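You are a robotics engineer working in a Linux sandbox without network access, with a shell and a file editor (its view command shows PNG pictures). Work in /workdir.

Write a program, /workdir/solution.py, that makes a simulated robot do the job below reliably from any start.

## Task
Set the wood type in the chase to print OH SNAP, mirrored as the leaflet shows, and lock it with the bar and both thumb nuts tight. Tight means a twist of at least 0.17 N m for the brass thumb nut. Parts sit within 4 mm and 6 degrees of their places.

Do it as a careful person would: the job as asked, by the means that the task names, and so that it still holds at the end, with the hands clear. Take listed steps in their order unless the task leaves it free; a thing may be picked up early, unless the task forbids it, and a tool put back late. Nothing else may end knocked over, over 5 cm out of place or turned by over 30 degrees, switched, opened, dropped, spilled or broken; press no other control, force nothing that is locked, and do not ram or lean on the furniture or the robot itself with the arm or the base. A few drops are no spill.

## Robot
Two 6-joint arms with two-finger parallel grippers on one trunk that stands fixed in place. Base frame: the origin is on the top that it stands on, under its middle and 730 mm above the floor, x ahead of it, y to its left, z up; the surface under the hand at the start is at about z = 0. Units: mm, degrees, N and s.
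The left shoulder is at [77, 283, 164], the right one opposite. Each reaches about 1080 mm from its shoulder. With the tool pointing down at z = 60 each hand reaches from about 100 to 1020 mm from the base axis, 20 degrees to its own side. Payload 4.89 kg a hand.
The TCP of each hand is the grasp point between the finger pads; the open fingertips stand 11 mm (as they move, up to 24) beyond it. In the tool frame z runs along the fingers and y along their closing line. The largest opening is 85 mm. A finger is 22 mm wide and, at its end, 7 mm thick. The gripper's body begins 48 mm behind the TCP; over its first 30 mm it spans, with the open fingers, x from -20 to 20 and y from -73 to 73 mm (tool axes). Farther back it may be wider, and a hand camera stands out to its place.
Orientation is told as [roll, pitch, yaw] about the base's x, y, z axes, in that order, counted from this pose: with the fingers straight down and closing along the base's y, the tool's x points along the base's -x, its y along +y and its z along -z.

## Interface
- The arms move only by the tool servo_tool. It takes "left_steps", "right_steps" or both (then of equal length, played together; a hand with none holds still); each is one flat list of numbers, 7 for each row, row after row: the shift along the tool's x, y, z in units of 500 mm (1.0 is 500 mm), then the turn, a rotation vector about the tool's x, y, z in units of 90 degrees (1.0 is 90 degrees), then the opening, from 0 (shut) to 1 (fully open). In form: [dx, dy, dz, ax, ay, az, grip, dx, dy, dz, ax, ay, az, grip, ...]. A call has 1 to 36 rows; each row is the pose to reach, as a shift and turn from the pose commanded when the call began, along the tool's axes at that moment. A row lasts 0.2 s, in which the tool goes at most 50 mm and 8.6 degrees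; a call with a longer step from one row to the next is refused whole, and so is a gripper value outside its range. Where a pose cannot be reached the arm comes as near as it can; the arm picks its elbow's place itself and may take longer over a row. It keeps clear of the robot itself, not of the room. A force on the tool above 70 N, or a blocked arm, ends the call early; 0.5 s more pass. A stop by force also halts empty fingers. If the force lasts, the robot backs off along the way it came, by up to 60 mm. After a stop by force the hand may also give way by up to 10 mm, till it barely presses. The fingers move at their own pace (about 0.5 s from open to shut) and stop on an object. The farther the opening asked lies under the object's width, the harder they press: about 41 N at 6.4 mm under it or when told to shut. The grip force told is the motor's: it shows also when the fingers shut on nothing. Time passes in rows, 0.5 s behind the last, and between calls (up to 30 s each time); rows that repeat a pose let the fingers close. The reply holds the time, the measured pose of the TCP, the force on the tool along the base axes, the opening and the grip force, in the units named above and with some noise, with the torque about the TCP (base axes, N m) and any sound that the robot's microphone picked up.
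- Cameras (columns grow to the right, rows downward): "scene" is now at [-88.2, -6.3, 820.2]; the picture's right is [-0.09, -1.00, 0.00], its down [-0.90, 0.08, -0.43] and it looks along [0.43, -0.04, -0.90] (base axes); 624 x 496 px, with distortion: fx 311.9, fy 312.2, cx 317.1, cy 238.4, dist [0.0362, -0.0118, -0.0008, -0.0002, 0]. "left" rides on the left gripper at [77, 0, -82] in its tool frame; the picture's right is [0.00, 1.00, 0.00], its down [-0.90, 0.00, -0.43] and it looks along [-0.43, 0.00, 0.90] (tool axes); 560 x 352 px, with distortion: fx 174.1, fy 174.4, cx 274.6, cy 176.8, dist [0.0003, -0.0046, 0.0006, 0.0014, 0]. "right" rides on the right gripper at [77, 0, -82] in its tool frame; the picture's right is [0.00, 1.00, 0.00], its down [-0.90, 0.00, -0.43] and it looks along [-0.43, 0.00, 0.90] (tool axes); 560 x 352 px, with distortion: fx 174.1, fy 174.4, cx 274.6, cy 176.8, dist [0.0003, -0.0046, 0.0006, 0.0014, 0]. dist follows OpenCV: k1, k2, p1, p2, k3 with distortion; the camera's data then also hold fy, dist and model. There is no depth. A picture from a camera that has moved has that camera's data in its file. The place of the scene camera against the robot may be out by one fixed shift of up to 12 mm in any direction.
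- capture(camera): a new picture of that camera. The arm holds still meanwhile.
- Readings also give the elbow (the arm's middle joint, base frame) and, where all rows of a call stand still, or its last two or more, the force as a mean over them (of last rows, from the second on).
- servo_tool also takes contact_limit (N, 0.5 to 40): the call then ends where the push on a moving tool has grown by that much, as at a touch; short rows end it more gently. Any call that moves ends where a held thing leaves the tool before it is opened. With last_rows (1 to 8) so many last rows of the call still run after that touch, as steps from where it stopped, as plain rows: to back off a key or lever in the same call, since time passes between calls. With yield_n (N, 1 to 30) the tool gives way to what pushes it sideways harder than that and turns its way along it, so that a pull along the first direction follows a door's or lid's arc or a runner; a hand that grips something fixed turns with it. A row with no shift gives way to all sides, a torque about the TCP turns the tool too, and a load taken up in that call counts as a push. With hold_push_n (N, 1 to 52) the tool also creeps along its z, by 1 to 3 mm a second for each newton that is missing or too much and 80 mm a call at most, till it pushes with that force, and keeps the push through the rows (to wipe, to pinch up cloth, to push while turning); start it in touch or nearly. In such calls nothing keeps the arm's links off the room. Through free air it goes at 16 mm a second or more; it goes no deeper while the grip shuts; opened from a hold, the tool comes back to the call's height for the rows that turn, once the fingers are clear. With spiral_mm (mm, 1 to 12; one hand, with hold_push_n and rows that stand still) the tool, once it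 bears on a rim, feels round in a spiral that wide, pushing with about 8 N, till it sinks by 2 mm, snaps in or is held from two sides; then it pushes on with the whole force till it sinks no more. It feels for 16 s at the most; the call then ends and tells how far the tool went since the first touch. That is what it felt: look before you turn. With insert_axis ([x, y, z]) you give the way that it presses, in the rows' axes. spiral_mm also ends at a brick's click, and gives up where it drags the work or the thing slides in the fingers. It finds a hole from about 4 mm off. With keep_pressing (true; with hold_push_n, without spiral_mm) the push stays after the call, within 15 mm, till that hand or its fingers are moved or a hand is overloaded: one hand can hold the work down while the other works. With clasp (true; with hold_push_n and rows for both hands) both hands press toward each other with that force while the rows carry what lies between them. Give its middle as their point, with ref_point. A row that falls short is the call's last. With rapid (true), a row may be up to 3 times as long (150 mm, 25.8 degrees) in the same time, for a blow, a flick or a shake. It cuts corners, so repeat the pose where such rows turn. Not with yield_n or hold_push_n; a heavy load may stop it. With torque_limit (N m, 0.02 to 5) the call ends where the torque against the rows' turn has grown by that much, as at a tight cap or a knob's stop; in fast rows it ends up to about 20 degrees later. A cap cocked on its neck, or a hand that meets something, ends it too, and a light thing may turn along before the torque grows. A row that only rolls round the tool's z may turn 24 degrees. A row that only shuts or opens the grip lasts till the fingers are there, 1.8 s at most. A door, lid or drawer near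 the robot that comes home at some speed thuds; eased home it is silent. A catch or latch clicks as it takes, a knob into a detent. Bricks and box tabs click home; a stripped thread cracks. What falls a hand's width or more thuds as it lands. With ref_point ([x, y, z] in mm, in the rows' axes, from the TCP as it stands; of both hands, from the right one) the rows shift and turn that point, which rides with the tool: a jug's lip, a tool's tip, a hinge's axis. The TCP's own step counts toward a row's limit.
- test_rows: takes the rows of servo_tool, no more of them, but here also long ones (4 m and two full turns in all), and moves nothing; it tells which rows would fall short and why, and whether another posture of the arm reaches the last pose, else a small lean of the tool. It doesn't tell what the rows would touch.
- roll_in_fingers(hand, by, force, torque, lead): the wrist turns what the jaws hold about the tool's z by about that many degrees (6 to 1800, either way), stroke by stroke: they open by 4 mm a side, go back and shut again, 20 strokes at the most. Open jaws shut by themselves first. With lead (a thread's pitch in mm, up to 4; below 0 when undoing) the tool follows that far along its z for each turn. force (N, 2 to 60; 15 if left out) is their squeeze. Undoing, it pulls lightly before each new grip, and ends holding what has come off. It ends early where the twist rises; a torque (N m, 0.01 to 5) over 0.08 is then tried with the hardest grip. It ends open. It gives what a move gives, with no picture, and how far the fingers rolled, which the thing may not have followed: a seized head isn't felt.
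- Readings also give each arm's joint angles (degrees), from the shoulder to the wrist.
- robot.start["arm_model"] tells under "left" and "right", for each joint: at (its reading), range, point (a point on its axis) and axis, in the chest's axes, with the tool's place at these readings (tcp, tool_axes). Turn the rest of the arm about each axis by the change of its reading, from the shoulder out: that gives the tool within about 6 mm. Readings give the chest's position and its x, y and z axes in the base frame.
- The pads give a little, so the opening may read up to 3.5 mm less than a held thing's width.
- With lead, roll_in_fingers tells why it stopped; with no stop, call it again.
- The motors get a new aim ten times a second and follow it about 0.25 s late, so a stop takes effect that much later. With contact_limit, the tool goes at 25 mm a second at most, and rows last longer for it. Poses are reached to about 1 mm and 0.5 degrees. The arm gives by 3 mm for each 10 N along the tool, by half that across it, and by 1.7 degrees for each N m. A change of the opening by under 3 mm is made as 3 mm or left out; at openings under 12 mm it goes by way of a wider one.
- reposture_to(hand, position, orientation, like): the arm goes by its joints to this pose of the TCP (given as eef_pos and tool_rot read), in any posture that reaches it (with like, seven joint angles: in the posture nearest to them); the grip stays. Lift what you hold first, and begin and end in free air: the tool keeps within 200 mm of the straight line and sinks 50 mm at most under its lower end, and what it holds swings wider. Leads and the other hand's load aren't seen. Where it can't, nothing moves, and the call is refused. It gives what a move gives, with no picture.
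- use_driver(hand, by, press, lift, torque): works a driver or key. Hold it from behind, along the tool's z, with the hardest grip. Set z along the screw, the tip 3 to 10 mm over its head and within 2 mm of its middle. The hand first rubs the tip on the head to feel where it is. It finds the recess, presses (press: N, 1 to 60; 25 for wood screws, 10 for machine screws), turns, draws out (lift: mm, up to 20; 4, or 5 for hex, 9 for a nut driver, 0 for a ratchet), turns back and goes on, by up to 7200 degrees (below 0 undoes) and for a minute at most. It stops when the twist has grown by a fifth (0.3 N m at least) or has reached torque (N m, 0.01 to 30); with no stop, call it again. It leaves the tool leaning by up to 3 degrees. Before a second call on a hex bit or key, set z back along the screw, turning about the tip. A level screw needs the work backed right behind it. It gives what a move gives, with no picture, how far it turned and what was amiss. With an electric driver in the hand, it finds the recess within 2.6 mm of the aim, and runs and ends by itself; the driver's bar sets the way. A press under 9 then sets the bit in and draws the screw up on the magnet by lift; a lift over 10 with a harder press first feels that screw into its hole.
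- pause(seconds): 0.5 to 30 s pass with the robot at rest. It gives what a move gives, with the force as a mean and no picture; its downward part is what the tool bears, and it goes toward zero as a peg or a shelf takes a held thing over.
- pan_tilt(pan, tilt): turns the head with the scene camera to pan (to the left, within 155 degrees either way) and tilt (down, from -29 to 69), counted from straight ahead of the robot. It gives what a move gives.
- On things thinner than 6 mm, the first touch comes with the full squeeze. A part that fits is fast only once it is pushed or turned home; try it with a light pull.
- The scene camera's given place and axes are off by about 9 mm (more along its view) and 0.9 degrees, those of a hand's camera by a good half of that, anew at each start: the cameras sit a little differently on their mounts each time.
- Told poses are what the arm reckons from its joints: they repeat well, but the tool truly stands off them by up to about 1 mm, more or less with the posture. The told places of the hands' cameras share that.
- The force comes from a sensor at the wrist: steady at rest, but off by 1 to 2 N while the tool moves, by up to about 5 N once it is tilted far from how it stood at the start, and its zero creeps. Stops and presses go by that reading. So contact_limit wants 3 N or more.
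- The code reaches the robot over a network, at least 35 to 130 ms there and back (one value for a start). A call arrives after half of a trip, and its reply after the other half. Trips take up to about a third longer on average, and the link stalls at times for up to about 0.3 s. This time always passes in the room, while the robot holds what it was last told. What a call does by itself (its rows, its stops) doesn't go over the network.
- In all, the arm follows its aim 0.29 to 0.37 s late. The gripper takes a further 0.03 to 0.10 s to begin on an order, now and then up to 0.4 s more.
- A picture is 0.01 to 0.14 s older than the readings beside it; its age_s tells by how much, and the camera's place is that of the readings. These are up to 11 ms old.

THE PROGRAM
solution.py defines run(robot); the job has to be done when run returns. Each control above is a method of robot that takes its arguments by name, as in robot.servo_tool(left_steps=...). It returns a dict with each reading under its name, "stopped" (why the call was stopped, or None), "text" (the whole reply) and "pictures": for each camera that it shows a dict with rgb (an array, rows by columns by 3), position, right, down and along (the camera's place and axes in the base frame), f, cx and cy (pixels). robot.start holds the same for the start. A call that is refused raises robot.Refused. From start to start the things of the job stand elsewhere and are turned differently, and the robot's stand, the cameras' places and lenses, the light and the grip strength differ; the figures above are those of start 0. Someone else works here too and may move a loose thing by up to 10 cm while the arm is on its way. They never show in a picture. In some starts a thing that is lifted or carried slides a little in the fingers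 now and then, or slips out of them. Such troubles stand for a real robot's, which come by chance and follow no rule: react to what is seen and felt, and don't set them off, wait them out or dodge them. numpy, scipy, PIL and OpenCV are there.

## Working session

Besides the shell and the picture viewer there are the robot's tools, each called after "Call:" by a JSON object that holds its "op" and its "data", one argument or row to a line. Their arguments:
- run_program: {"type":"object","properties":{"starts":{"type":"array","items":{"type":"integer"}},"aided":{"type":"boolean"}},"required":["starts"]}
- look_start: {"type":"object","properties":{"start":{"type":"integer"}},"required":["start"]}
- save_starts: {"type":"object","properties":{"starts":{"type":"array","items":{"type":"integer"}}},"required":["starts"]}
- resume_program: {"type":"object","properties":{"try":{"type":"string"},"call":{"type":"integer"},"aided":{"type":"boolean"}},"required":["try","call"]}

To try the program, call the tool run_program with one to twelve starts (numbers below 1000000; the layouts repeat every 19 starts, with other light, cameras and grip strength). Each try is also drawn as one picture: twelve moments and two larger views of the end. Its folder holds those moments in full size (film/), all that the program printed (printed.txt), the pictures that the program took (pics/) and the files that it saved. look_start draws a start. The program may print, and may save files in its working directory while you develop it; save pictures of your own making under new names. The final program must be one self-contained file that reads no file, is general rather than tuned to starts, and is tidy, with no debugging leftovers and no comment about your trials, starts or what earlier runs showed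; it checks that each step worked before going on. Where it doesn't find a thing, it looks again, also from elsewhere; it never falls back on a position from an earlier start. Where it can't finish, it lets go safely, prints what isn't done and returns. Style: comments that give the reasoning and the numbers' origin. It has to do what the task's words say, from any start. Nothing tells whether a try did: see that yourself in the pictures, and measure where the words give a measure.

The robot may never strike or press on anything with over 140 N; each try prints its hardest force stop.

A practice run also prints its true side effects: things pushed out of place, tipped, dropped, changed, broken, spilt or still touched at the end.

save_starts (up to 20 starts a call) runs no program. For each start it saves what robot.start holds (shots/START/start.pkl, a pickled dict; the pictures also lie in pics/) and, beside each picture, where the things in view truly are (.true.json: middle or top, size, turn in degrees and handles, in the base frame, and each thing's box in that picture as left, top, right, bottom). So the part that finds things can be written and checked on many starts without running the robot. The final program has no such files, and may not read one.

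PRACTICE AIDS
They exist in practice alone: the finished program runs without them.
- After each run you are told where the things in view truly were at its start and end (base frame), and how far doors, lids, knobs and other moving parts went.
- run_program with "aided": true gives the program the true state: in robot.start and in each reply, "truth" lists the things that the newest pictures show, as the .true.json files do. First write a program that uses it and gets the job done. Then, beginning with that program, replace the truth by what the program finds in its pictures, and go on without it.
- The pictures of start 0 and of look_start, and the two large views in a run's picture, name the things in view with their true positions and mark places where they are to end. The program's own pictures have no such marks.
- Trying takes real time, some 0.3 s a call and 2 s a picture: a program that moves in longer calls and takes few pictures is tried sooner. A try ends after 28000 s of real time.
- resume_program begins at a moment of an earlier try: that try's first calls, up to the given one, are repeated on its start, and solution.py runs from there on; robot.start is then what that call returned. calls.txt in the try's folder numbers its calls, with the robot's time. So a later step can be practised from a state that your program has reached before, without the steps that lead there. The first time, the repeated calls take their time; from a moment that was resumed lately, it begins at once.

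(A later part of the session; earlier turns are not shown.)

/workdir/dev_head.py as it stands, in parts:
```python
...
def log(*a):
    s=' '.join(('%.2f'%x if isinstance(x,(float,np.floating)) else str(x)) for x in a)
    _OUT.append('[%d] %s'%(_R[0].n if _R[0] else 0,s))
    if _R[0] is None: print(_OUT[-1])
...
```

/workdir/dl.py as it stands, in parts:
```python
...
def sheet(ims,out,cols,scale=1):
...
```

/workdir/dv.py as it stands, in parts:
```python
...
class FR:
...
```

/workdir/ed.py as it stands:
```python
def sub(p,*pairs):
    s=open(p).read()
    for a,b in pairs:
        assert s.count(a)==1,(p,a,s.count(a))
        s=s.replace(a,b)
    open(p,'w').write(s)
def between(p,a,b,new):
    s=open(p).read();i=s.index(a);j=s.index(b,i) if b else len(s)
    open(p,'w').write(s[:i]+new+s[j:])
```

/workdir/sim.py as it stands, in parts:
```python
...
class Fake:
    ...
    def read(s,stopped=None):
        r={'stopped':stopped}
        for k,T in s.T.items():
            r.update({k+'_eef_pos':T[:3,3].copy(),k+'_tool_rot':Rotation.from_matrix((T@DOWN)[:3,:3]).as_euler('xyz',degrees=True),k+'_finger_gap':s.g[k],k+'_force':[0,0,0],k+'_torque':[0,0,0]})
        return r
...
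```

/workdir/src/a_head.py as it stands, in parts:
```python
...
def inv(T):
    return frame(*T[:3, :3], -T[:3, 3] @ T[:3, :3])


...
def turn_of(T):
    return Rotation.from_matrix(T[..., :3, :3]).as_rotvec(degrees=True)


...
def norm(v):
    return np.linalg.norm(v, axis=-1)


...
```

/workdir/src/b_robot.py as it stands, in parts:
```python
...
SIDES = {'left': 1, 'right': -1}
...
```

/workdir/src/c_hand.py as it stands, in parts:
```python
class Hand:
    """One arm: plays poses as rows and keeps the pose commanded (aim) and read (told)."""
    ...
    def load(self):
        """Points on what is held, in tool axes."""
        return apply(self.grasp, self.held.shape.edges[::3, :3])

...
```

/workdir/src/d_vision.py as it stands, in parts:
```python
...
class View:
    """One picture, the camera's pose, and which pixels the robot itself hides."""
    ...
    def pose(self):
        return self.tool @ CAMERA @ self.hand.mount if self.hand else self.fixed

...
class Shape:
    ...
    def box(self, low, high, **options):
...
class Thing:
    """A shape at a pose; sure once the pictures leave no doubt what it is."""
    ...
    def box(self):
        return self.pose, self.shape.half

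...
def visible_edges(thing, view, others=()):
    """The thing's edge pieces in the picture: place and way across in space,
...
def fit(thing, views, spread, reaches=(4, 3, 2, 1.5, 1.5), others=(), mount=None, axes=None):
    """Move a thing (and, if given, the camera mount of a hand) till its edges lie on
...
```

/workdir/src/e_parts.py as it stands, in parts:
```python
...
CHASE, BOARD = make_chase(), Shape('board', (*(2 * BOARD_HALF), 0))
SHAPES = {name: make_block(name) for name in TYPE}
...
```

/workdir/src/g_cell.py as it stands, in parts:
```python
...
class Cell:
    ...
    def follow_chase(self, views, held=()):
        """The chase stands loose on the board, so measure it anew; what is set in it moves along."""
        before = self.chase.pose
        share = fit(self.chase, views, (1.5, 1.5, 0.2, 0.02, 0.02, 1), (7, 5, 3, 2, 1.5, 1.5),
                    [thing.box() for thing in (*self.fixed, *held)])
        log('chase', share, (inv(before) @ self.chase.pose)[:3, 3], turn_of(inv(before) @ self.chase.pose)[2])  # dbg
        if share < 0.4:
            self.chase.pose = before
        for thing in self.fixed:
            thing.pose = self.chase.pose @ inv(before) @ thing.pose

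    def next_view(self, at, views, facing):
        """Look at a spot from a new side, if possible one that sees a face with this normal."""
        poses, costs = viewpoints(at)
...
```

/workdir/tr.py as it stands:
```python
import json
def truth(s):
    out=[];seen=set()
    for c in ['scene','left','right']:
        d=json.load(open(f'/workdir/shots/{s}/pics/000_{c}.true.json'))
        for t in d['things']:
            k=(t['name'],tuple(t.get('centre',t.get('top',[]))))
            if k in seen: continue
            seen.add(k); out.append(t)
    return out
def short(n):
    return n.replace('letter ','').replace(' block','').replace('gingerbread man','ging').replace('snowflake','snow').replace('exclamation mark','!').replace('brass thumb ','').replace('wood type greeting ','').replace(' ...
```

```bash
cd /workdir && cat > t44.py <<'EOF'
from dv import *
from multiprocessing import Pool
def one(run):
    S=pickle.load(open(f'runs/{run}/states.pkl','rb'))
    C,_=load(run);H={s:Hand(FR(C[0]['read']),s) for s in SIDES};out=[];n=0;t0=t1=0
    for c in C:
        ks=[k for k in S if k<=c['call']]
        if not ks or c['side']=='scene': continue
        st=pickle.loads(S[max(ks)])
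        if not st['fixed'] : continue
        for h,x in zip(H.values(),st['hands']): h.mount=np.array(x['mount'])
        for h in H.values(): h.read(c['read'])
        h=H[c['side']];P=np.array(st['chase'])
        q=(inv(P)@h.told)[:3,3]
        if abs(q[0])>100 or abs(q[1])>70 or q[2]>75: continue
        v=View(c['pic'],h,[],0);n+=1
        fx=[Thing(SHAPES[x[0]],np.array(x[1])).box() for x in st['fixed']]
        R=[]
        for step,reaches in [(0*X,(7,5,3,2,1.5,1.5)),(0*X,(3,2,1.5,1.5))]+[(3*s*a,(7,5,3,2,1.5,1.5)) for s in (1,-1) for a in (X,Y)]:
            ch=Thing(CHASE,P@pose(step));t=time.process_time()
            R.append((fit(ch,[v],(1.5,1.5,0.2,0.02,0.02,1),reaches,fx),(inv(P)@ch.pose)[:2,3],turn_of(inv(P)@ch.pose)[2]));t0+=time.process_time()-t
        k=np.argmax([r[0] for r in R])
        out.append((run,c['call'],R,k))
    return out,t0/max(n,1)
if __name__=='__main__':
    runs=sorted(p.split('/')[-1] for p in _g.glob('runs/02[23]_*')) if 0 else sorted(p.split('/')[-1] for p in __import__('glob').glob('runs/02[23]_start*'))
    with Pool(os.cpu_count()) as p: res=p.map(one,runs)
    pickle.dump(res,open('v/t44.pkl','wb'))
    allr=[r for o,_ in res for r in o];print(len(allr),'views; time',np.mean([t for _,t in res]))
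    print('share0 pct',np.percentile([r[2][0][0] for r in allr],[0,1,5,25,50]),'best',np.percentile([r[2][r[3]][0] for r in allr],[0,1,5,25,50]))
    for run,call,R,k in allr:
        if norm(R[k][1]-R[0][1])>0.5: print(run,call,'k',k,' | '.join('%.2f %s %.1f'%(r[0],r[1].round(1),r[2]) for r in R))
EOF
nproc; time python t44.py
```

```text
2
493 views; time 0.05719354679641907
share0 pct [0.32 0.45 0.54 0.66 0.75] best [0.44 0.52 0.6  0.7  0.78]
022_start3813 445 k 5 0.82 [-0.3  0.3] 0.1 | 0.87 [-0.3  0.3] 0.0 | 0.87 [-0.2  0.3] 0.1 | 0.85 [-0.3  0.4] 0.0 | 0.87 [-0.4  0.3] 0.0 | 0.89 [-0.2 -3.7] 0.1
022_start3813 491 k 1 0.68 [ 0.2 -2.6] 0.1 | 0.89 [ 0.3 -1.1] 0.4 | 0.75 [ 0.3 -2.6] 0.1 | 0.45 [0.2 3.6] 0.5 | 0.69 [ 0.2 -2.6] 0.1 | 0.71 [ 0.2 -2.7] 0.1
022_start3815 392 k 3 0.53 [ 1.8 -0.7] 0.9 | 0.50 [ 1.7 -0.7] 0.8 | 0.52 [ 1.8 -0.7] 0.8 | 0.63 [1.6 1. ] 0.0 | 0.53 [ 1.7 -0.8] 0.8 | 0.59 [ 1.8 -0.9] 0.9
022_start3815 414 k 1 0.53 [-0.9 -1.5] -0.7 | 0.72 [-0.8  0.5] -0.6 | 0.57 [-0.7  0.3] -0.6 | 0.65 [-0.9  0.7] -0.6 | 0.55 [-1.1 -1.6] -0.7 | 0.61 [-1.  -1.9] -0.9
022_start3815 438 k 1 0.54 [ 0.2 -1.1] -0.8 | 0.61 [0.2 0.6] 0.1 | 0.54 [ 0.5 -0.9] -0.7 | 0.60 [0.1 0.9] 0.3 | 0.48 [-0.4 -1.2] -1.0 | 0.56 [ 0.1 -1.3] -0.8
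022_start3815 448 k 1 0.47 [ 0.  -0.6] 0.5 | 0.68 [-0.   0.6] 0.2 | 0.61 [0.1 0.4] 0.1 | 0.65 [-0.1  0.7] 0.3 | 0.49 [-0.6 -1.5] -0.3 | 0.55 [-0.2 -1.4] 0.1
022_start3815 453 k 3 0.55 [ 0.3 -0. ] -0.1 | 0.58 [0.2 0.3] -0.1 | 0.59 [ 0.6 -1.1] 0.3 | 0.68 [0.3 0.5] 0.1 | 0.61 [0.1 0.1] -0.1 | 0.61 [ 0.4 -1.3] 0.2
022_start3815 540 k 1 0.53 [ 0.9 -1.4] -0.2 | 0.60 [ 0.4 -1.2] -0.4 | 0.43 [1.9 1.4] 1.3 | 0.45 [1.5 2.6] 1.5 | 0.48 [ 0.5 -0.4] -0.1 | 0.53 [ 0.9 -1.7] -0.2
023_start5700 448 k 3 0.64 [ 0.3 -1.3] 0.4 | 0.69 [ 0.3 -1.2] 0.3 | 0.70 [ 0.4 -1.1] 0.3 | 0.74 [ 0.3 -0.3] 0.2 | 0.73 [ 0.3 -1. ] 0.3 | 0.72 [ 0.4 -1.7] 0.5
023_start5702 826 k 5 0.65 [0.8 0.1] 0.3 | 0.68 [0.8 0.1] 0.3 | 0.66 [0.8 0.1] 0.3 | 0.64 [0.8 0.2] 0.3 | 0.64 [0.8 0.1] 0.3 | 0.92 [ 0.8 -1.5] 0.3
023_start5703 651 k 5 0.37 [ 1.3 -0.2] 0.0 | 0.50 [ 0.8 -1.1] -0.6 | 0.52 [ 1.4 -1.5] -1.0 | 0.43 [0.9 5.9] -0.7 | 0.45 [ 0.7 -1. ] -0.6 | 0.55 [ 0.8 -1.7] -0.9
023_start5703 658 k 5 0.40 [ 1.  -1.3] -1.0 | 0.37 [ 0.9 -1. ] -0.9 | 0.40 [ 1.4 -1.2] -1.0 | 0.38 [1.7 1. ] 0.5 | 0.42 [ 0.7 -0.8] -0.7 | 0.52 [ 1.1 -2.2] -1.3
023_start5703 663 k 5 0.49 [ 0.9 -1.1] -0.7 | 0.46 [ 0.9 -1.1] -0.7 | 0.54 [ 1.2 -1.1] -0.7 | 0.47 [1.1 6.1] -0.8 | 0.40 [ 0.8 -1.1] -0.7 | 0.60 [ 1.3 -2.2] -1.2
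023_start5703 668 k 5 0.32 [ 0.6 -1. ] -0.8 | 0.39 [ 0.7 -1.2] -0.9 | 0.43 [ 1.2 -1.3] -1.2 | 0.34 [1.8 1.1] 0.5 | 0.38 [ 0.5 -0.9] -0.7 | 0.51 [ 0.9 -2.1] -1.3
023_start5703 673 k 5 0.53 [ 0.7 -1.5] -0.7 | 0.49 [ 0.7 -1.5] -0.8 | 0.41 [ 0.9 -1.5] -0.8 | 0.45 [0.8 5.9] -0.8 | 0.48 [ 0.6 -1.5] -0.7 | 0.55 [ 1.  -2.4] -1.2
023_start5703 678 k 5 0.47 [ 0.5 -1.6] -0.5 | 0.58 [ 0.4 -1.8] -0.6 | 0.37 [ 1.8 -0.4] 0.4 | 0.43 [0.6 6.1] -0.7 | 0.49 [ 0.4 -1.6] -0.5 | 0.63 [ 0.6 -2.6] -0.9
023_start5704 179 k 3 0.51 [ 0.2 -1. ] 0.4 | 0.52 [-0.  -0.2] 0.1 | 0.51 [ 0.3 -1.1] 0.5 | 0.53 [-0.  0.] 0.0 | 0.51 [ 0.1 -1. ] 0.4 | 0.51 [ 0.2 -1.3] 0.6
023_start5705 559 k 3 0.55 [-0.1 -0.5] 0.2 | 0.51 [-0.1 -0.4] 0.2 | 0.54 [ 0.  -0.7] 0.3 | 0.58 [-0.1  0.1] 0.0 | 0.52 [-0.2 -0.6] 0.3 | 0.56 [ 0.  -1.2] 0.5
023_start5712 421 k 3 0.83 [-0.8 -1.1] 0.3 | 0.87 [-0.9 -0.6] 0.1 | 0.80 [-0.8 -1.2] 0.4 | 0.89 [-0.9 -0.2] -0.1 | 0.81 [-1.  -1.5] 0.5 | 0.85 [-0.9 -1.7] 0.6
023_start5714 729 k 3 0.84 [ 1.3 -1.3] -0.9 | 0.84 [ 1.3 -1.3] -0.9 | 0.85 [ 1.4 -1.2] -0.8 | 0.90 [1.3 1.4] -0.8 | 0.84 [ 1.2 -1.3] -0.9 | 0.87 [ 1.3 -1.3] -0.9
023_start5714 734 k 3 0.85 [ 1.1 -1.5] -0.9 | 0.85 [ 1.1 -1.5] -0.9 | 0.84 [ 1.2 -1.5] -0.8 | 0.92 [1.1 1.2] -0.8 | 0.89 [ 1.  -1.5] -0.9 | 0.87 [ 1.1 -1.6] -0.9
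023_start5714 739 k 3 0.89 [ 1.1 -1.7] -0.9 | 0.93 [1.1 1. ] -0.8 | 0.76 [ 1.4 -1.7] -0.9 | 0.96 [1.1 1. ] -0.8 | 0.87 [ 1.  -1.7] -0.9 | 0.90 [ 1.1 -1.8] -0.9
023_start5714 788 k 3 0.60 [0.5 0.3] 0.0 | 0.67 [0.5 0.3] 0.0 | 0.62 [ 0.7 -1. ] 0.2 | 0.93 [0.4 3.2] -0.2 | 0.64 [ 0.5 -1. ] 0.2 | 0.55 [ 0.5 -1. ] -0.0
023_start5714 790 k 3 0.63 [0.2 0.3] -0.0 | 0.63 [0.2 0.3] -0.0 | 0.65 [0.3 0.3] 0.0 | 0.93 [0.2 3. ] -0.2 | 0.63 [0.2 0.3] -0.0 | 0.63 [ 0.1 -0.6] -0.4
023_start5714 795 k 3 0.64 [0.  0.4] 0.1 | 0.60 [0.1 0.4] 0.1 | 0.64 [0.1 0.4] 0.1 | 0.96 [-0.  3.] -0.1 | 0.57 [-0.1  0.4] 0.1 | 0.58 [-0.1 -0.7] -0.2
023_start5714 800 k 3 0.66 [0.2 0.3] -0.0 | 0.65 [0.2 0.3] -0.0 | 0.65 [0.3 0.3] 0.0 | 0.98 [0.2 3. ] -0.2 | 0.65 [0.1 0.3] -0.0 | 0.63 [0.2 0.2] -0.1
023_start5714 805 k 3 0.61 [0.2 0.4] 0.1 | 0.60 [0.2 0.4] 0.1 | 0.61 [0.3 0.4] 0.1 | 0.92 [0.1 3.2] -0.1 | 0.63 [0.1 0.3] 0.1 | 0.59 [ 0.  -0.6] -0.4
023_start5714 810 k 3 0.61 [0.3 0.2] 0.1 | 0.65 [0.3 0.2] 0.1 | 0.64 [0.4 0.2] 0.1 | 0.91 [0.2 2.9] -0.1 | 0.65 [0.2 0.2] 0.1 | 0.75 [ 0.3 -1.1] 0.1
023_start5714 815 k 3 0.64 [0.1 0.4] 0.1 | 0.64 [0.1 0.4] 0.1 | 0.65 [0.1 0.4] 0.1 | 0.89 [0.1 3.2] -0.1 | 0.65 [-0.   0.4] 0.1 | 0.73 [ 0.1 -0.9] 0.1
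023_start5714 846 k 3 0.62 [ 0.2 -0. ] 0.0 | 0.62 [ 0.2 -0. ] -0.0 | 0.60 [ 0.3 -0. ] 0.0 | 0.92 [0.1 2.8] -0.3 | 0.58 [ 0.1 -0.2] -0.2 | 0.52 [ 0.1 -1.2] -0.2
023_start5714 848 k 3 0.67 [ 0.1 -0.3] -0.1 | 0.67 [ 0.1 -0.3] -0.1 | 0.63 [ 0.2 -0.3] -0.1 | 0.98 [0.1 2.5] -0.3 | 0.64 [ 0.  -0.3] -0.1 | 0.66 [ 0.1 -0.3] -0.1
023_start5714 853 k 3 0.63 [0.  0.1] 0.1 | 0.61 [-0.  0.] 0.0 | 0.64 [0.1 0.1] 0.1 | 0.92 [-0.   2.7] -0.2 | 0.64 [-0.1  0. ] 0.0 | 0.65 [-0. -0.] 0.0
023_start5714 858 k 3 0.65 [-0.2 -0.3] -0.1 | 0.66 [-0.2 -0.3] -0.1 | 0.63 [-0.1 -0.2] -0.1 | 0.94 [-0.2  2.5] -0.3 | 0.61 [-0.3 -0.3] -0.1 | 0.67 [-0.2 -0.3] -0.1
023_start5714 863 k 3 0.65 [ 0.3 -0.1] -0.1 | 0.62 [ 0.3 -0.1] -0.1 | 0.66 [ 0.4 -0.1] -0.0 | 0.94 [0.3 2.7] -0.3 | 0.60 [ 0.2 -0.2] -0.1 | 0.61 [ 0.3 -0.2] -0.1
023_start5714 868 k 3 0.66 [0.2 0.1] -0.1 | 0.65 [0.2 0.1] -0.1 | 0.65 [0.3 0.1] -0.0 | 0.94 [0.1 2.7] -0.3 | 0.66 [0.1 0.1] -0.1 | 0.61 [0.2 0.1] -0.1
023_start5714 873 k 3 0.63 [ 0.1 -0.3] -0.1 | 0.63 [ 0.1 -0.3] -0.1 | 0.63 [ 0.2 -0.3] -0.1 | 0.92 [0.1 2.5] -0.2 | 0.65 [-0.  -0.3] -0.1 | 0.63 [ 0.1 -0.3] -0.1
023_start5714 923 k 3 0.68 [-0.   0.2] 0.1 | 0.68 [-0.   0.2] 0.1 | 0.67 [0.1 0.2] 0.1 | 0.92 [-0.1  3. ] -0.1 | 0.63 [-0.1  0.2] 0.1 | 0.67 [-0.   0.2] 0.1
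023_start5714 925 k 3 0.65 [0.2 0.3] 0.0 | 0.67 [0.2 0.3] 0.0 | 0.66 [0.2 0.3] 0.0 | 0.95 [0.1 3. ] -0.2 | 0.60 [0.1 0.3] -0.0 | 0.64 [0.1 0.3] -0.0
023_start5714 930 k 3 0.63 [0.1 0.2] 0.0 | 0.64 [0.1 0.2] 0.0 | 0.63 [0.2 0.2] 0.0 | 0.91 [-0.1  2.8] -0.2 | 0.64 [-0.   0.2] -0.0 | 0.63 [-0.1 -0.6] -0.4
023_start5714 935 k 3 0.62 [0.1 0.2] 0.0 | 0.66 [0.  0.2] 0.0 | 0.66 [0.1 0.2] 0.0 | 0.94 [-0.   2.8] -0.2 | 0.66 [-0.1  0.2] 0.0 | 0.61 [0.  0.1] -0.1
023_start5714 940 k 3 0.62 [0.1 0.4] 0.1 | 0.62 [0.1 0.4] 0.1 | 0.65 [0.2 0.4] 0.1 | 0.91 [0.1 3.1] -0.1 | 0.64 [0.  0.4] 0.1 | 0.61 [0.1 0.3] 0.1
023_start5714 945 k 3 0.66 [0.2 0.4] 0.1 | 0.66 [0.2 0.4] 0.1 | 0.65 [0.3 0.4] 0.1 | 0.94 [0.1 3. ] -0.1 | 0.66 [0.2 0.4] 0.1 | 0.66 [0.2 0.3] 0.0
023_start5714 950 k 3 0.65 [0.1 0.4] 0.1 | 0.65 [0.1 0.4] 0.1 | 0.60 [0.2 0.4] 0.1 | 0.91 [0.  3.2] -0.2 | 0.64 [-0.   0.4] 0.1 | 0.81 [ 0.1 -0.9] 0.2
023_start5714 982 k 3 0.64 [ 0.2 -0.2] -0.0 | 0.66 [ 0.2 -0.2] -0.0 | 0.62 [ 0.3 -0.2] -0.0 | 0.94 [0.1 2.5] -0.3 | 0.67 [ 0.2 -0.2] -0.1 | 0.66 [ 0.2 -0.2] -0.0
023_start5714 984 k 3 0.63 [0.1 0.1] -0.1 | 0.63 [0.1 0.1] -0.1 | 0.63 [0.2 0.1] -0.1 | 0.91 [0.  2.7] -0.2 | 0.65 [-0.   0.1] -0.1 | 0.56 [ 0.1 -0.1] -0.2
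023_start5714 989 k 3 0.65 [-0.1 -0.4] -0.1 | 0.65 [-0.1 -0.4] -0.1 | 0.60 [ 0.  -0.3] -0.0 | 0.98 [-0.1  2.3] -0.3 | 0.65 [-0.2 -0.4] -0.1 | 0.63 [-0.1 -0.4] -0.1
023_start5714 994 k 3 0.60 [-0.1 -0.2] -0.1 | 0.66 [-0.1 -0.2] -0.1 | 0.60 [ 0.1 -0.2] -0.1 | 0.92 [-0.1  2.6] -0.3 | 0.65 [-0.1 -0.2] -0.1 | 0.63 [-0.1 -0.2] -0.1
023_start5714 999 k 3 0.65 [-0.3 -0.2] -0.1 | 0.66 [-0.3 -0.2] -0.1 | 0.60 [-0.1 -0.1] 0.0 | 0.93 [-0.3  2.5] -0.3 | 0.65 [-0.3 -0.2] -0.1 | 0.63 [-0.3 -0.2] -0.1
023_start5714 1004 k 3 0.63 [-0.2 -0.2] -0.0 | 0.63 [-0.2 -0.2] -0.0 | 0.65 [-0.1 -0.2] -0.0 | 0.96 [-0.2  2.5] -0.2 | 0.66 [-0.3 -0.2] -0.1 | 0.61 [-0.2 -0.2] -0.1
023_start5714 1009 k 3 0.61 [-0.  -0.2] -0.1 | 0.60 [-0.1 -0.2] -0.1 | 0.65 [ 0.  -0.2] -0.0 | 0.92 [-0.1  2.5] -0.3 | 0.65 [-0.2 -0.2] -0.1 | 0.63 [-0.1 -0.3] -0.1
real	0m25.813s
user	0m43.716s
sys	0m0.786s
```

```bash
cd /workdir && cat > t45.py <<'EOF'
from dv import *
res=pickle.load(open('v/t44.pkl','rb'));allr={(r[0],r[1]):r for o,_ in res for r in o};ims=[]
for a in sys.argv[1:]:
    run,call,ks=a.split(':');call=int(call)
    S=pickle.load(open(f'runs/{run}/states.pkl','rb'))
    C,_=load(run);H={s:Hand(FR(C[0]['read']),s) for s in SIDES}
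    st=pickle.loads(S[max(k for k in S if k<=call)])
    for h,x in zip(H.values(),st['hands']): h.mount=np.array(x['mount'])
    c=[c for c in C if c['call']==call][0]
    for h in H.values(): h.read(c['read'])
    v=View(c['pic'],H[c['side']],[],0);P=np.array(st['chase'])
    fx=[Thing(SHAPES[x[0]],np.array(x[1])).box() for x in st['fixed']]
    for k in ks:
        s,d,t=allr[run,call][2][int(k)];ch=Thing(CHASE,P@pose((*d,0),t*Z));print(run,call,k,s,ch.at)
        im=cv2.resize(v.rgb,None,fx=3,fy=3,interpolation=cv2.INTER_CUBIC)
        for a in visible_edges(ch,v,fx)[2]: cv2.circle(im,tuple(((a+.5)*3-.5).round().astype(int)),1,(0,255,0),-1)
        ims.append(im[:750,380:1280])
sheet(ims,'v/a.png',2,1)
EOF
python t45.py 023_start5702:826:15 023_start5703:663:15; sed -n 1,200p src/e_parts.py | grep -n -i -A22 "chase" | head -80; grep -i "chase" runs/023_start5703/*.txt | grep -v dbg.txt | head; ls runs/023_start5703
```

```text
023_start5702 826 1 0.6751592356687898 [370.59  19.34  21.73]
023_start5702 826 5 0.9216867469879518 [368.96  19.34  21.72]
023_start5703 663 1 0.4606741573033708 [369.94 -80.41  21.12]
023_start5703 663 5 0.5975609756097561 [368.85 -80.73  21.12]
2:# Sizes are measured from close pictures.  A part's axes are those of the chase
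3-# when it is set: x to the robot's right, y away from the robot, z up.
4-
5-BOARD_TOP, PLATE_TOP, RAIL = 11.0, 21.0, 12.0
6-BOARD_HALF = np.array([390, 155])
7-POCKET = 59.0                              # half the width between the side rails
8-PIN = (40.1, 6.0)                          # the two pins that hold the spacer, at plus and minus x
9-STUD, STUD_TOP = (86.2, -49.1), 21.3       # likewise the two studs for bar and nuts
10-SHOULDER, FACE = 9.5, 11.5                 # top of a block's body and of its letter
11-
12-
13-def arc(x, y, rx, ry, start, end):
14-    t = np.radians(np.linspace(start, end, 25))
15-    return np.column_stack([x + rx * np.cos(t), y + ry * np.sin(t)])
16-
17-
18-def upright(x):
19-    return [(x, -14.4), (x, 14.4)]
20-
21-
22-def level(left, right, y):
23-    return [(left, y), (right, y)]
24-
--
91:def make_chase():
92:    chase = Shape('chase', (220, 140, 20), GREY)
93-    inner, outer, front, back, rear = POCKET, 71, -37.2, 50.8, 62.6
94:    chase.solids += [np.array(box, float) for box in (
95-        ((-outer, back, 0), (outer, rear, RAIL)), ((inner, front, 0), (outer, rear, RAIL)),
96-        ((-outer, front, 0), (-inner, rear, RAIL)))]
97:    chase.outline(np.array([(-110, -70), (110, -70), (110, 70), (-110, 70.0)]), 0, size=0.8, spacing=6)
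98-    rails = np.array([(inner, front), (outer, front), (outer, rear), (-outer, rear),
99-                      (-outer, front), (-inner, front), (-inner, back), (inner, back)], float)
100:    chase.outline(rails, RAIL, size=0.8, spacing=5)
101:    chase.outline(rails, 0, kind=FOOT, spacing=5)
102:    return chase
103-
104-
105:CHASE, BOARD = make_chase(), Shape('board', (*(2 * BOARD_HALF), 0))
106-SHAPES = {name: make_block(name) for name in TYPE}
107-SHAPES.update(spacer=make_strip('spacer', (115, 18, 12), PIN[0], 6.5, RED),
108-              bar=make_strip('bar', (200, 22, 12), STUD[0], 6.8, GREY), nut=make_nut())
109-SMALL = [SHAPES[name] for name in (*TYPE, 'nut')]
110-
111-
112-def row(names, y, gap=0.4):
113-    """Places for a line of type, set from the right rail leftward as the leaflet shows.
114-    The last block goes in the middle of what room is left."""
115-    places, edge = [], POCKET
116-    for name in names:
117-        half = SHAPES[name].half[0]
118-        x = (edge - POCKET) / 2 if name == names[-1] else edge - gap - half
119-        places.append((name, pose((x, y, FACE))))
120-        edge = x - half
121-    return places
122-
123-
124:# The leaflet's steps in their order, with each part's place in the chase.  The
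125-# first line stands midway between spacer and back rail, the second against the spacer.
126-STEPS = [('spacer', pose((0, PIN[1], 6))),
127-         *row(('gingerbread man', 'O', 'H', 'snowflake'), 32.9),
128-         *row(('S', 'N', 'A', 'P', '!'), PIN[1] - 26),
129-         ('bar', pose((0, STUD[1], 6))),
130-         ('nut', pose((STUD[0], STUD[1], 17))), ('nut', pose((-STUD[0], STUD[1], 17)))]
131-
132-
calls.txt
dbg.txt
film
film.png
log.pkl
pics
printed.txt
solution.py
states.pkl
```

View /workdir/v/a.png

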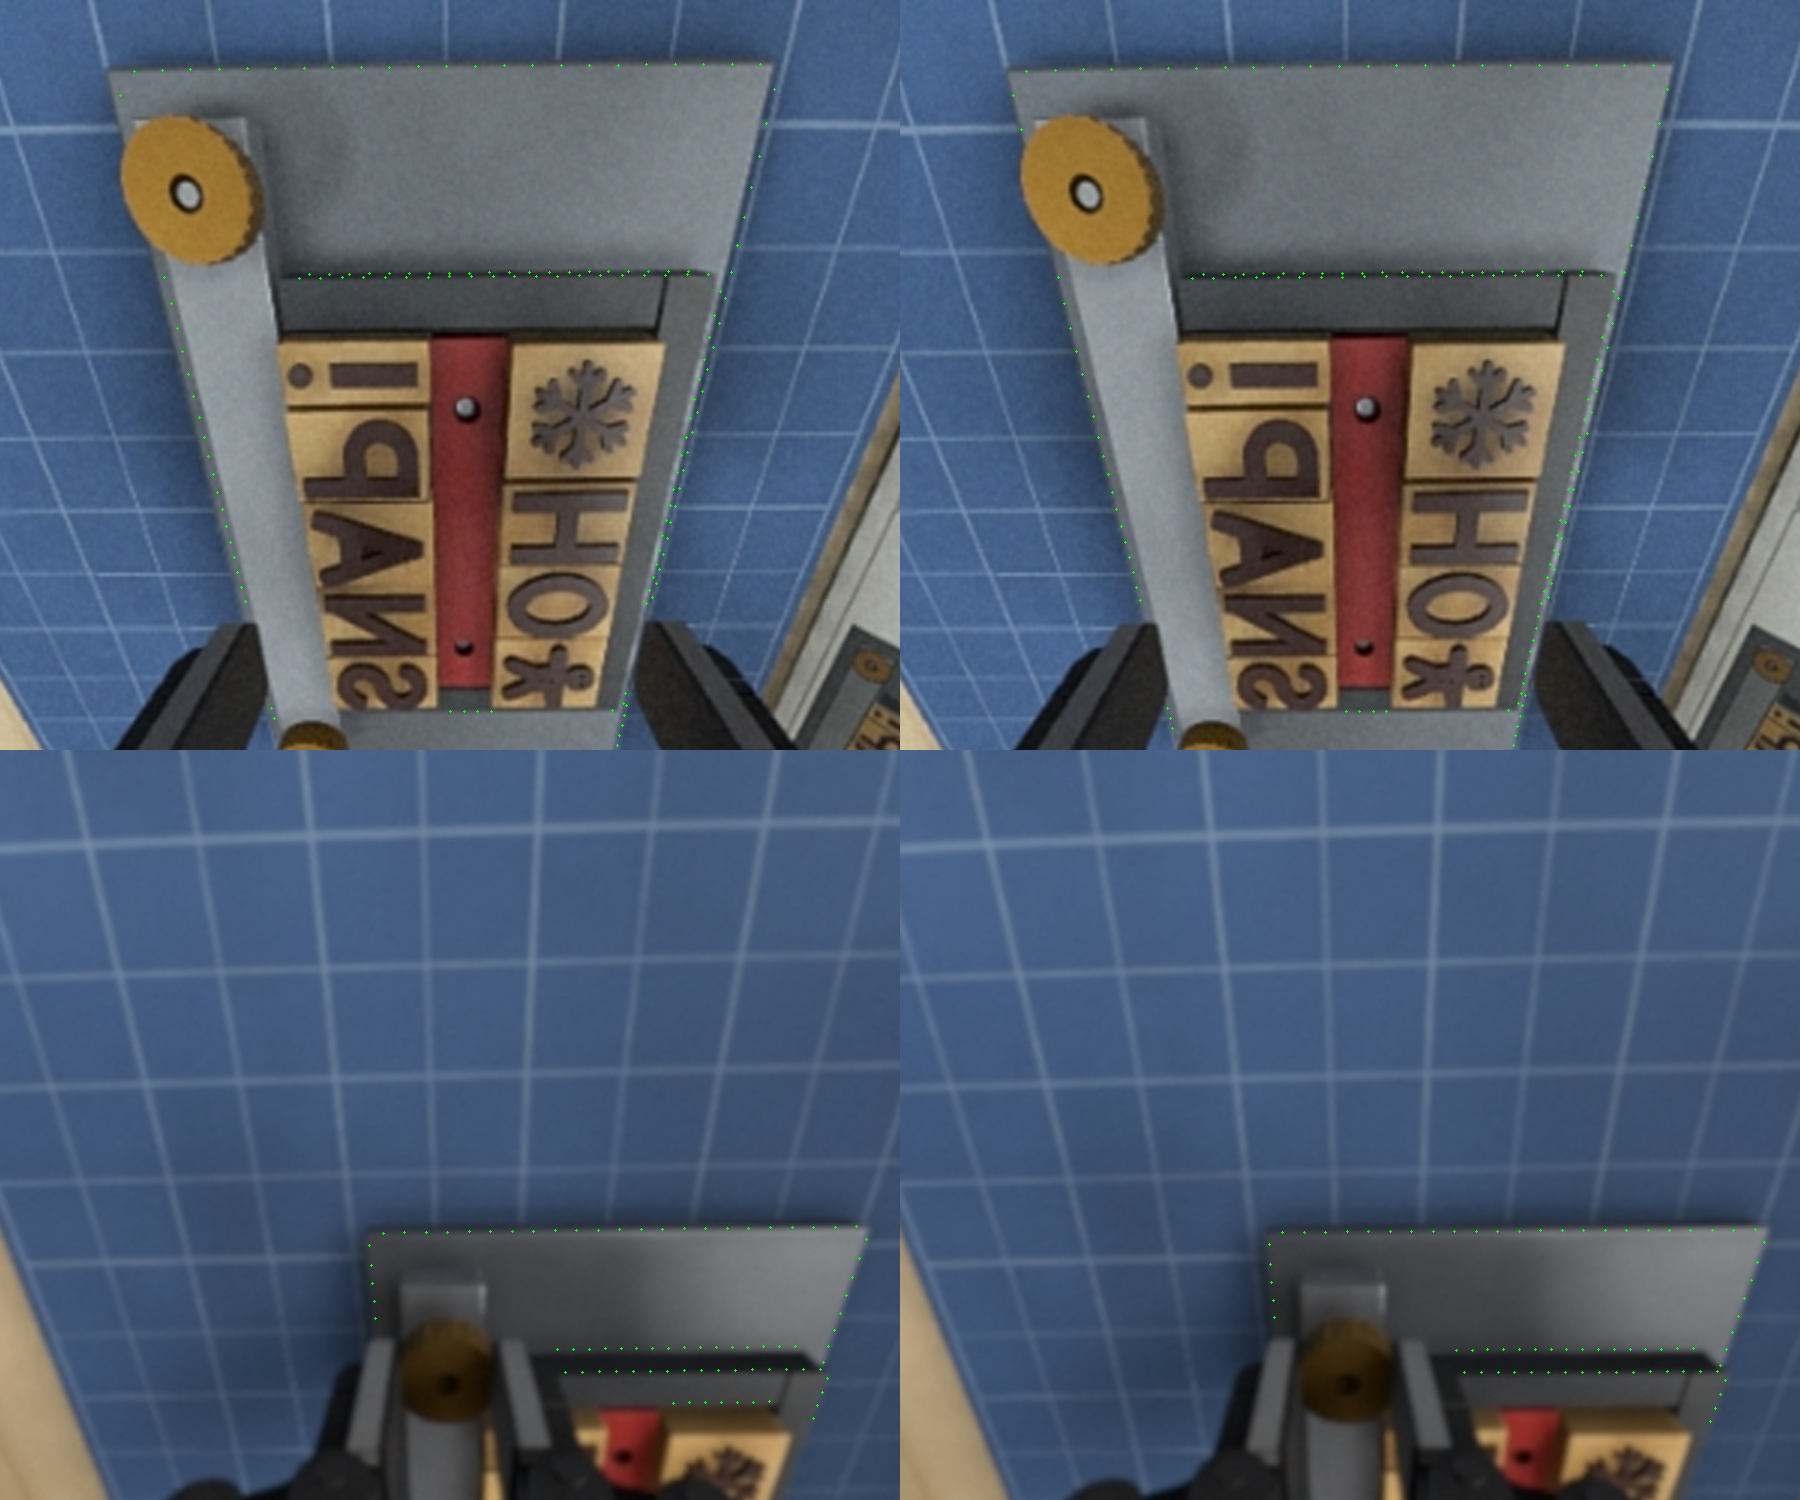

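```bash
cd /workdir && cat > e1.py <<'EOF'
from ed import sub
sub('src/g_cell.py',('''        """The chase stands loose on the board, so measure it anew; what is set in it moves along."""
        before = self.chase.pose
        share = fit(self.chase, views, (1.5, 1.5, 0.2, 0.02, 0.02, 1), (7, 5, 3, 2, 1.5, 1.5),
                    [thing.box() for thing in (*self.fixed, *held)])
        log('chase', share, (inv(before) @ self.chase.pose)[:3, 3], turn_of(inv(before) @ self.chase.pose)[2])  # dbg
        if share < 0.4:
            self.chase.pose = before
''','''        """The chase stands loose on the board, so measure it anew; what is set in it moves along.
        A line of the board's grid can pass for its edge, so fits from all sides compete."""
        before, others = self.chase.pose, [thing.box() for thing in (*self.fixed, *held)]
        fits = []
        for step, reach in [(0 * X, 3)] + [(step, 7) for step in (0 * X, 3 * X, -3 * X, 3 * Y, -3 * Y)]:
            guess = Thing(CHASE, before @ pose(step))
            share = fit(guess, views, (1.5, 1.5, 0.2, 0.02, 0.02, 1), np.minimum(reach, (7, 5, 3, 2, 1.5, 1.5)), others)
            if share > 0.4:                # of fits that are about as good, the nearer one is likelier
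                fits.append((share - 0.02 * norm(guess.at - before[:3, 3]), guess.pose))
        self.chase.pose = max(fits, key=lambda result: result[0], default=(0, before))[1]
        log('chase', max([f[0] for f in fits], default=0), (inv(before) @ self.chase.pose)[:3, 3], turn_of(inv(before) @ self.chase.pose)[2])  # dbg
'''))
EOF
python e1.py && awk 'length>120 && !/# dbg$/' src/*.py; grep -n -E "down nut|in hand nut|chase|SETBACK|twist" runs/023_start5703/dbg.txt | sed -n '/down nut/,$p' | head -40 | cut -c1-200
```

```text
191:[622] down nut (0, 0) met True height 9.02 low 4.30 [0.1 0.5 1.4] spare [0. 0. 0.] home [0. 0. 0.]
192:[625] in hand nut share [0.5 0.6] shift [-0.03 -0.03  0.03] turn [ 0.   -0.08  0.  ] grip [-1.02  0.04 21.75]
193:[625] chase 0.41 [-0.28 -0.25  0.01] -0.07
194:[627] down nut (0, 0) met True height 5.77 low 4.30 [-0.4  0.9 -1.9] spare [0. 0. 0.] home [0. 0. 0.]
197:[632] roll 553.26 292.00 the twist at the wrist rose to the torque asked for [ 319.9 -165.7   58.7] 34.30
198:[636] twist 1 0.24
202:[651] in hand nut share [0.82 0.82] shift [ 0.3  -0.01 -0.02] turn [-0.    0.17  0.  ] grip [ 0.67  0.01 22.25]
203:[653] in hand nut share [0.79 0.79] shift [ 0.09 -0.08 -0.12] turn [-0.   -0.11 -0.  ] grip [ 0.8   0.09 22.13]
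204:[653] chase 0.49 [ 0.75 -1.95  0.06] -0.79
205:[655] down nut (0, 0) met True height 8.10 low 4.30 [-0.6 -0.6  0.2] spare [0. 0. 0.] home [0. 0. 0.]
206:[658] in hand nut share [0.75 0.75] shift [ 0.07 -0.01 -0.11] turn [-0.   -0.37 -0.  ] grip [ 1.01  0.11 22.01]
207:[658] chase 0.55 [ 0.43 -0.13  0.04] -0.60
208:[660] down nut (0, 0) met True height 8.98 low 4.30 [-0.4  0.8  0.9] spare [0. 0. 0.] home [0. 0. 0.]
209:[663] in hand nut share [0.57 0.57] shift [-0.02  0.01 -0.03] turn [-0.   -0.28 -0.  ] grip [ 1.11  0.09 21.98]
210:[663] chase 0.58 [ 0.14 -0.08  0.04] 0.06
211:[665] down nut (-0.8, 0) met True height 9.07 low 4.30 [-0.9  0.3  0.6] spare [0. 0. 0.] home [0. 0. 0.]
212:[668] in hand nut share [0.61 0.61] shift [-0.08 -0.02 -0.08] turn [-0.    0.15 -0.  ] grip [ 0.96  0.11 21.91]
213:[668] chase 0.47 [-0.29 -0.05  0.03] -0.14
214:[670] down nut (0.8, 0) met True height 9.02 low 4.30 [-1.4  0.8  0.6] spare [0. 0. 0.] home [0. 0. 0.]
215:[673] in hand nut share [0.57 0.57] shift [ 0.18 -0.02 -0.03] turn [-0.    0.27 -0.  ] grip [ 1.04  0.13 21.87]
216:[673] chase 0.58 [-0.   -0.26  0.02] 0.15
217:[675] down nut (0, -0.8) met True height 7.93 low 4.30 [-1.1  0.   0. ] spare [0. 0. 0.] home [0. 0. 0.]
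218:[678] in hand nut share [0.64 0.64] shift [-0.06 -0.   -0.02] turn [-0.   -0.38 -0.  ] grip [ 1.13  0.13 21.85]
219:[678] chase 0.55 [-0.31 -0.37  0.04] 0.25
220:[680] down nut (0, 0.8) met True height 8.91 low 4.30 [-1.1  0.6  1. ] spare [0. 0. 0.] home [0. 0. 0.]
221:[681] SETBACK the nut did not go in
222:[684] in hand nut share [0.68 0.68] shift [ 0.03 -0.   -0.05] turn [ 0.  -0.3  0. ] grip [ 1.27  0.13 21.79]
229:[715] in hand nut share [0.93 0.93] shift [0.33 0.13 0.05] turn [ 0.   -0.08 -0.  ] grip [-0.66  0.13 21.78]
230:[717] in hand nut share [0.82 0.82] shift [ 0.08  0.09 -0.07] turn [ 0.   -0.42  0.  ] grip [-0.91  0.22 21.7 ]
231:[717] chase 0.90 [-0.02  0.31 -0.06] 0.57
232:[719] down nut (0, 0) met True height 6.01 low 4.30 [ 0.3 -0.2 -0.5] spare [0. 0. 0.] home [0. 0. 0.]
234:[722] roll 1440.00 979.00 the twist at the wrist rose to the torque asked for [320.8   7.2  59.5] 34.00
235:[732] twist 7 0.20
237:[741] chase 0.69 [-0.96 -0.26 -0.19] -0.05
```

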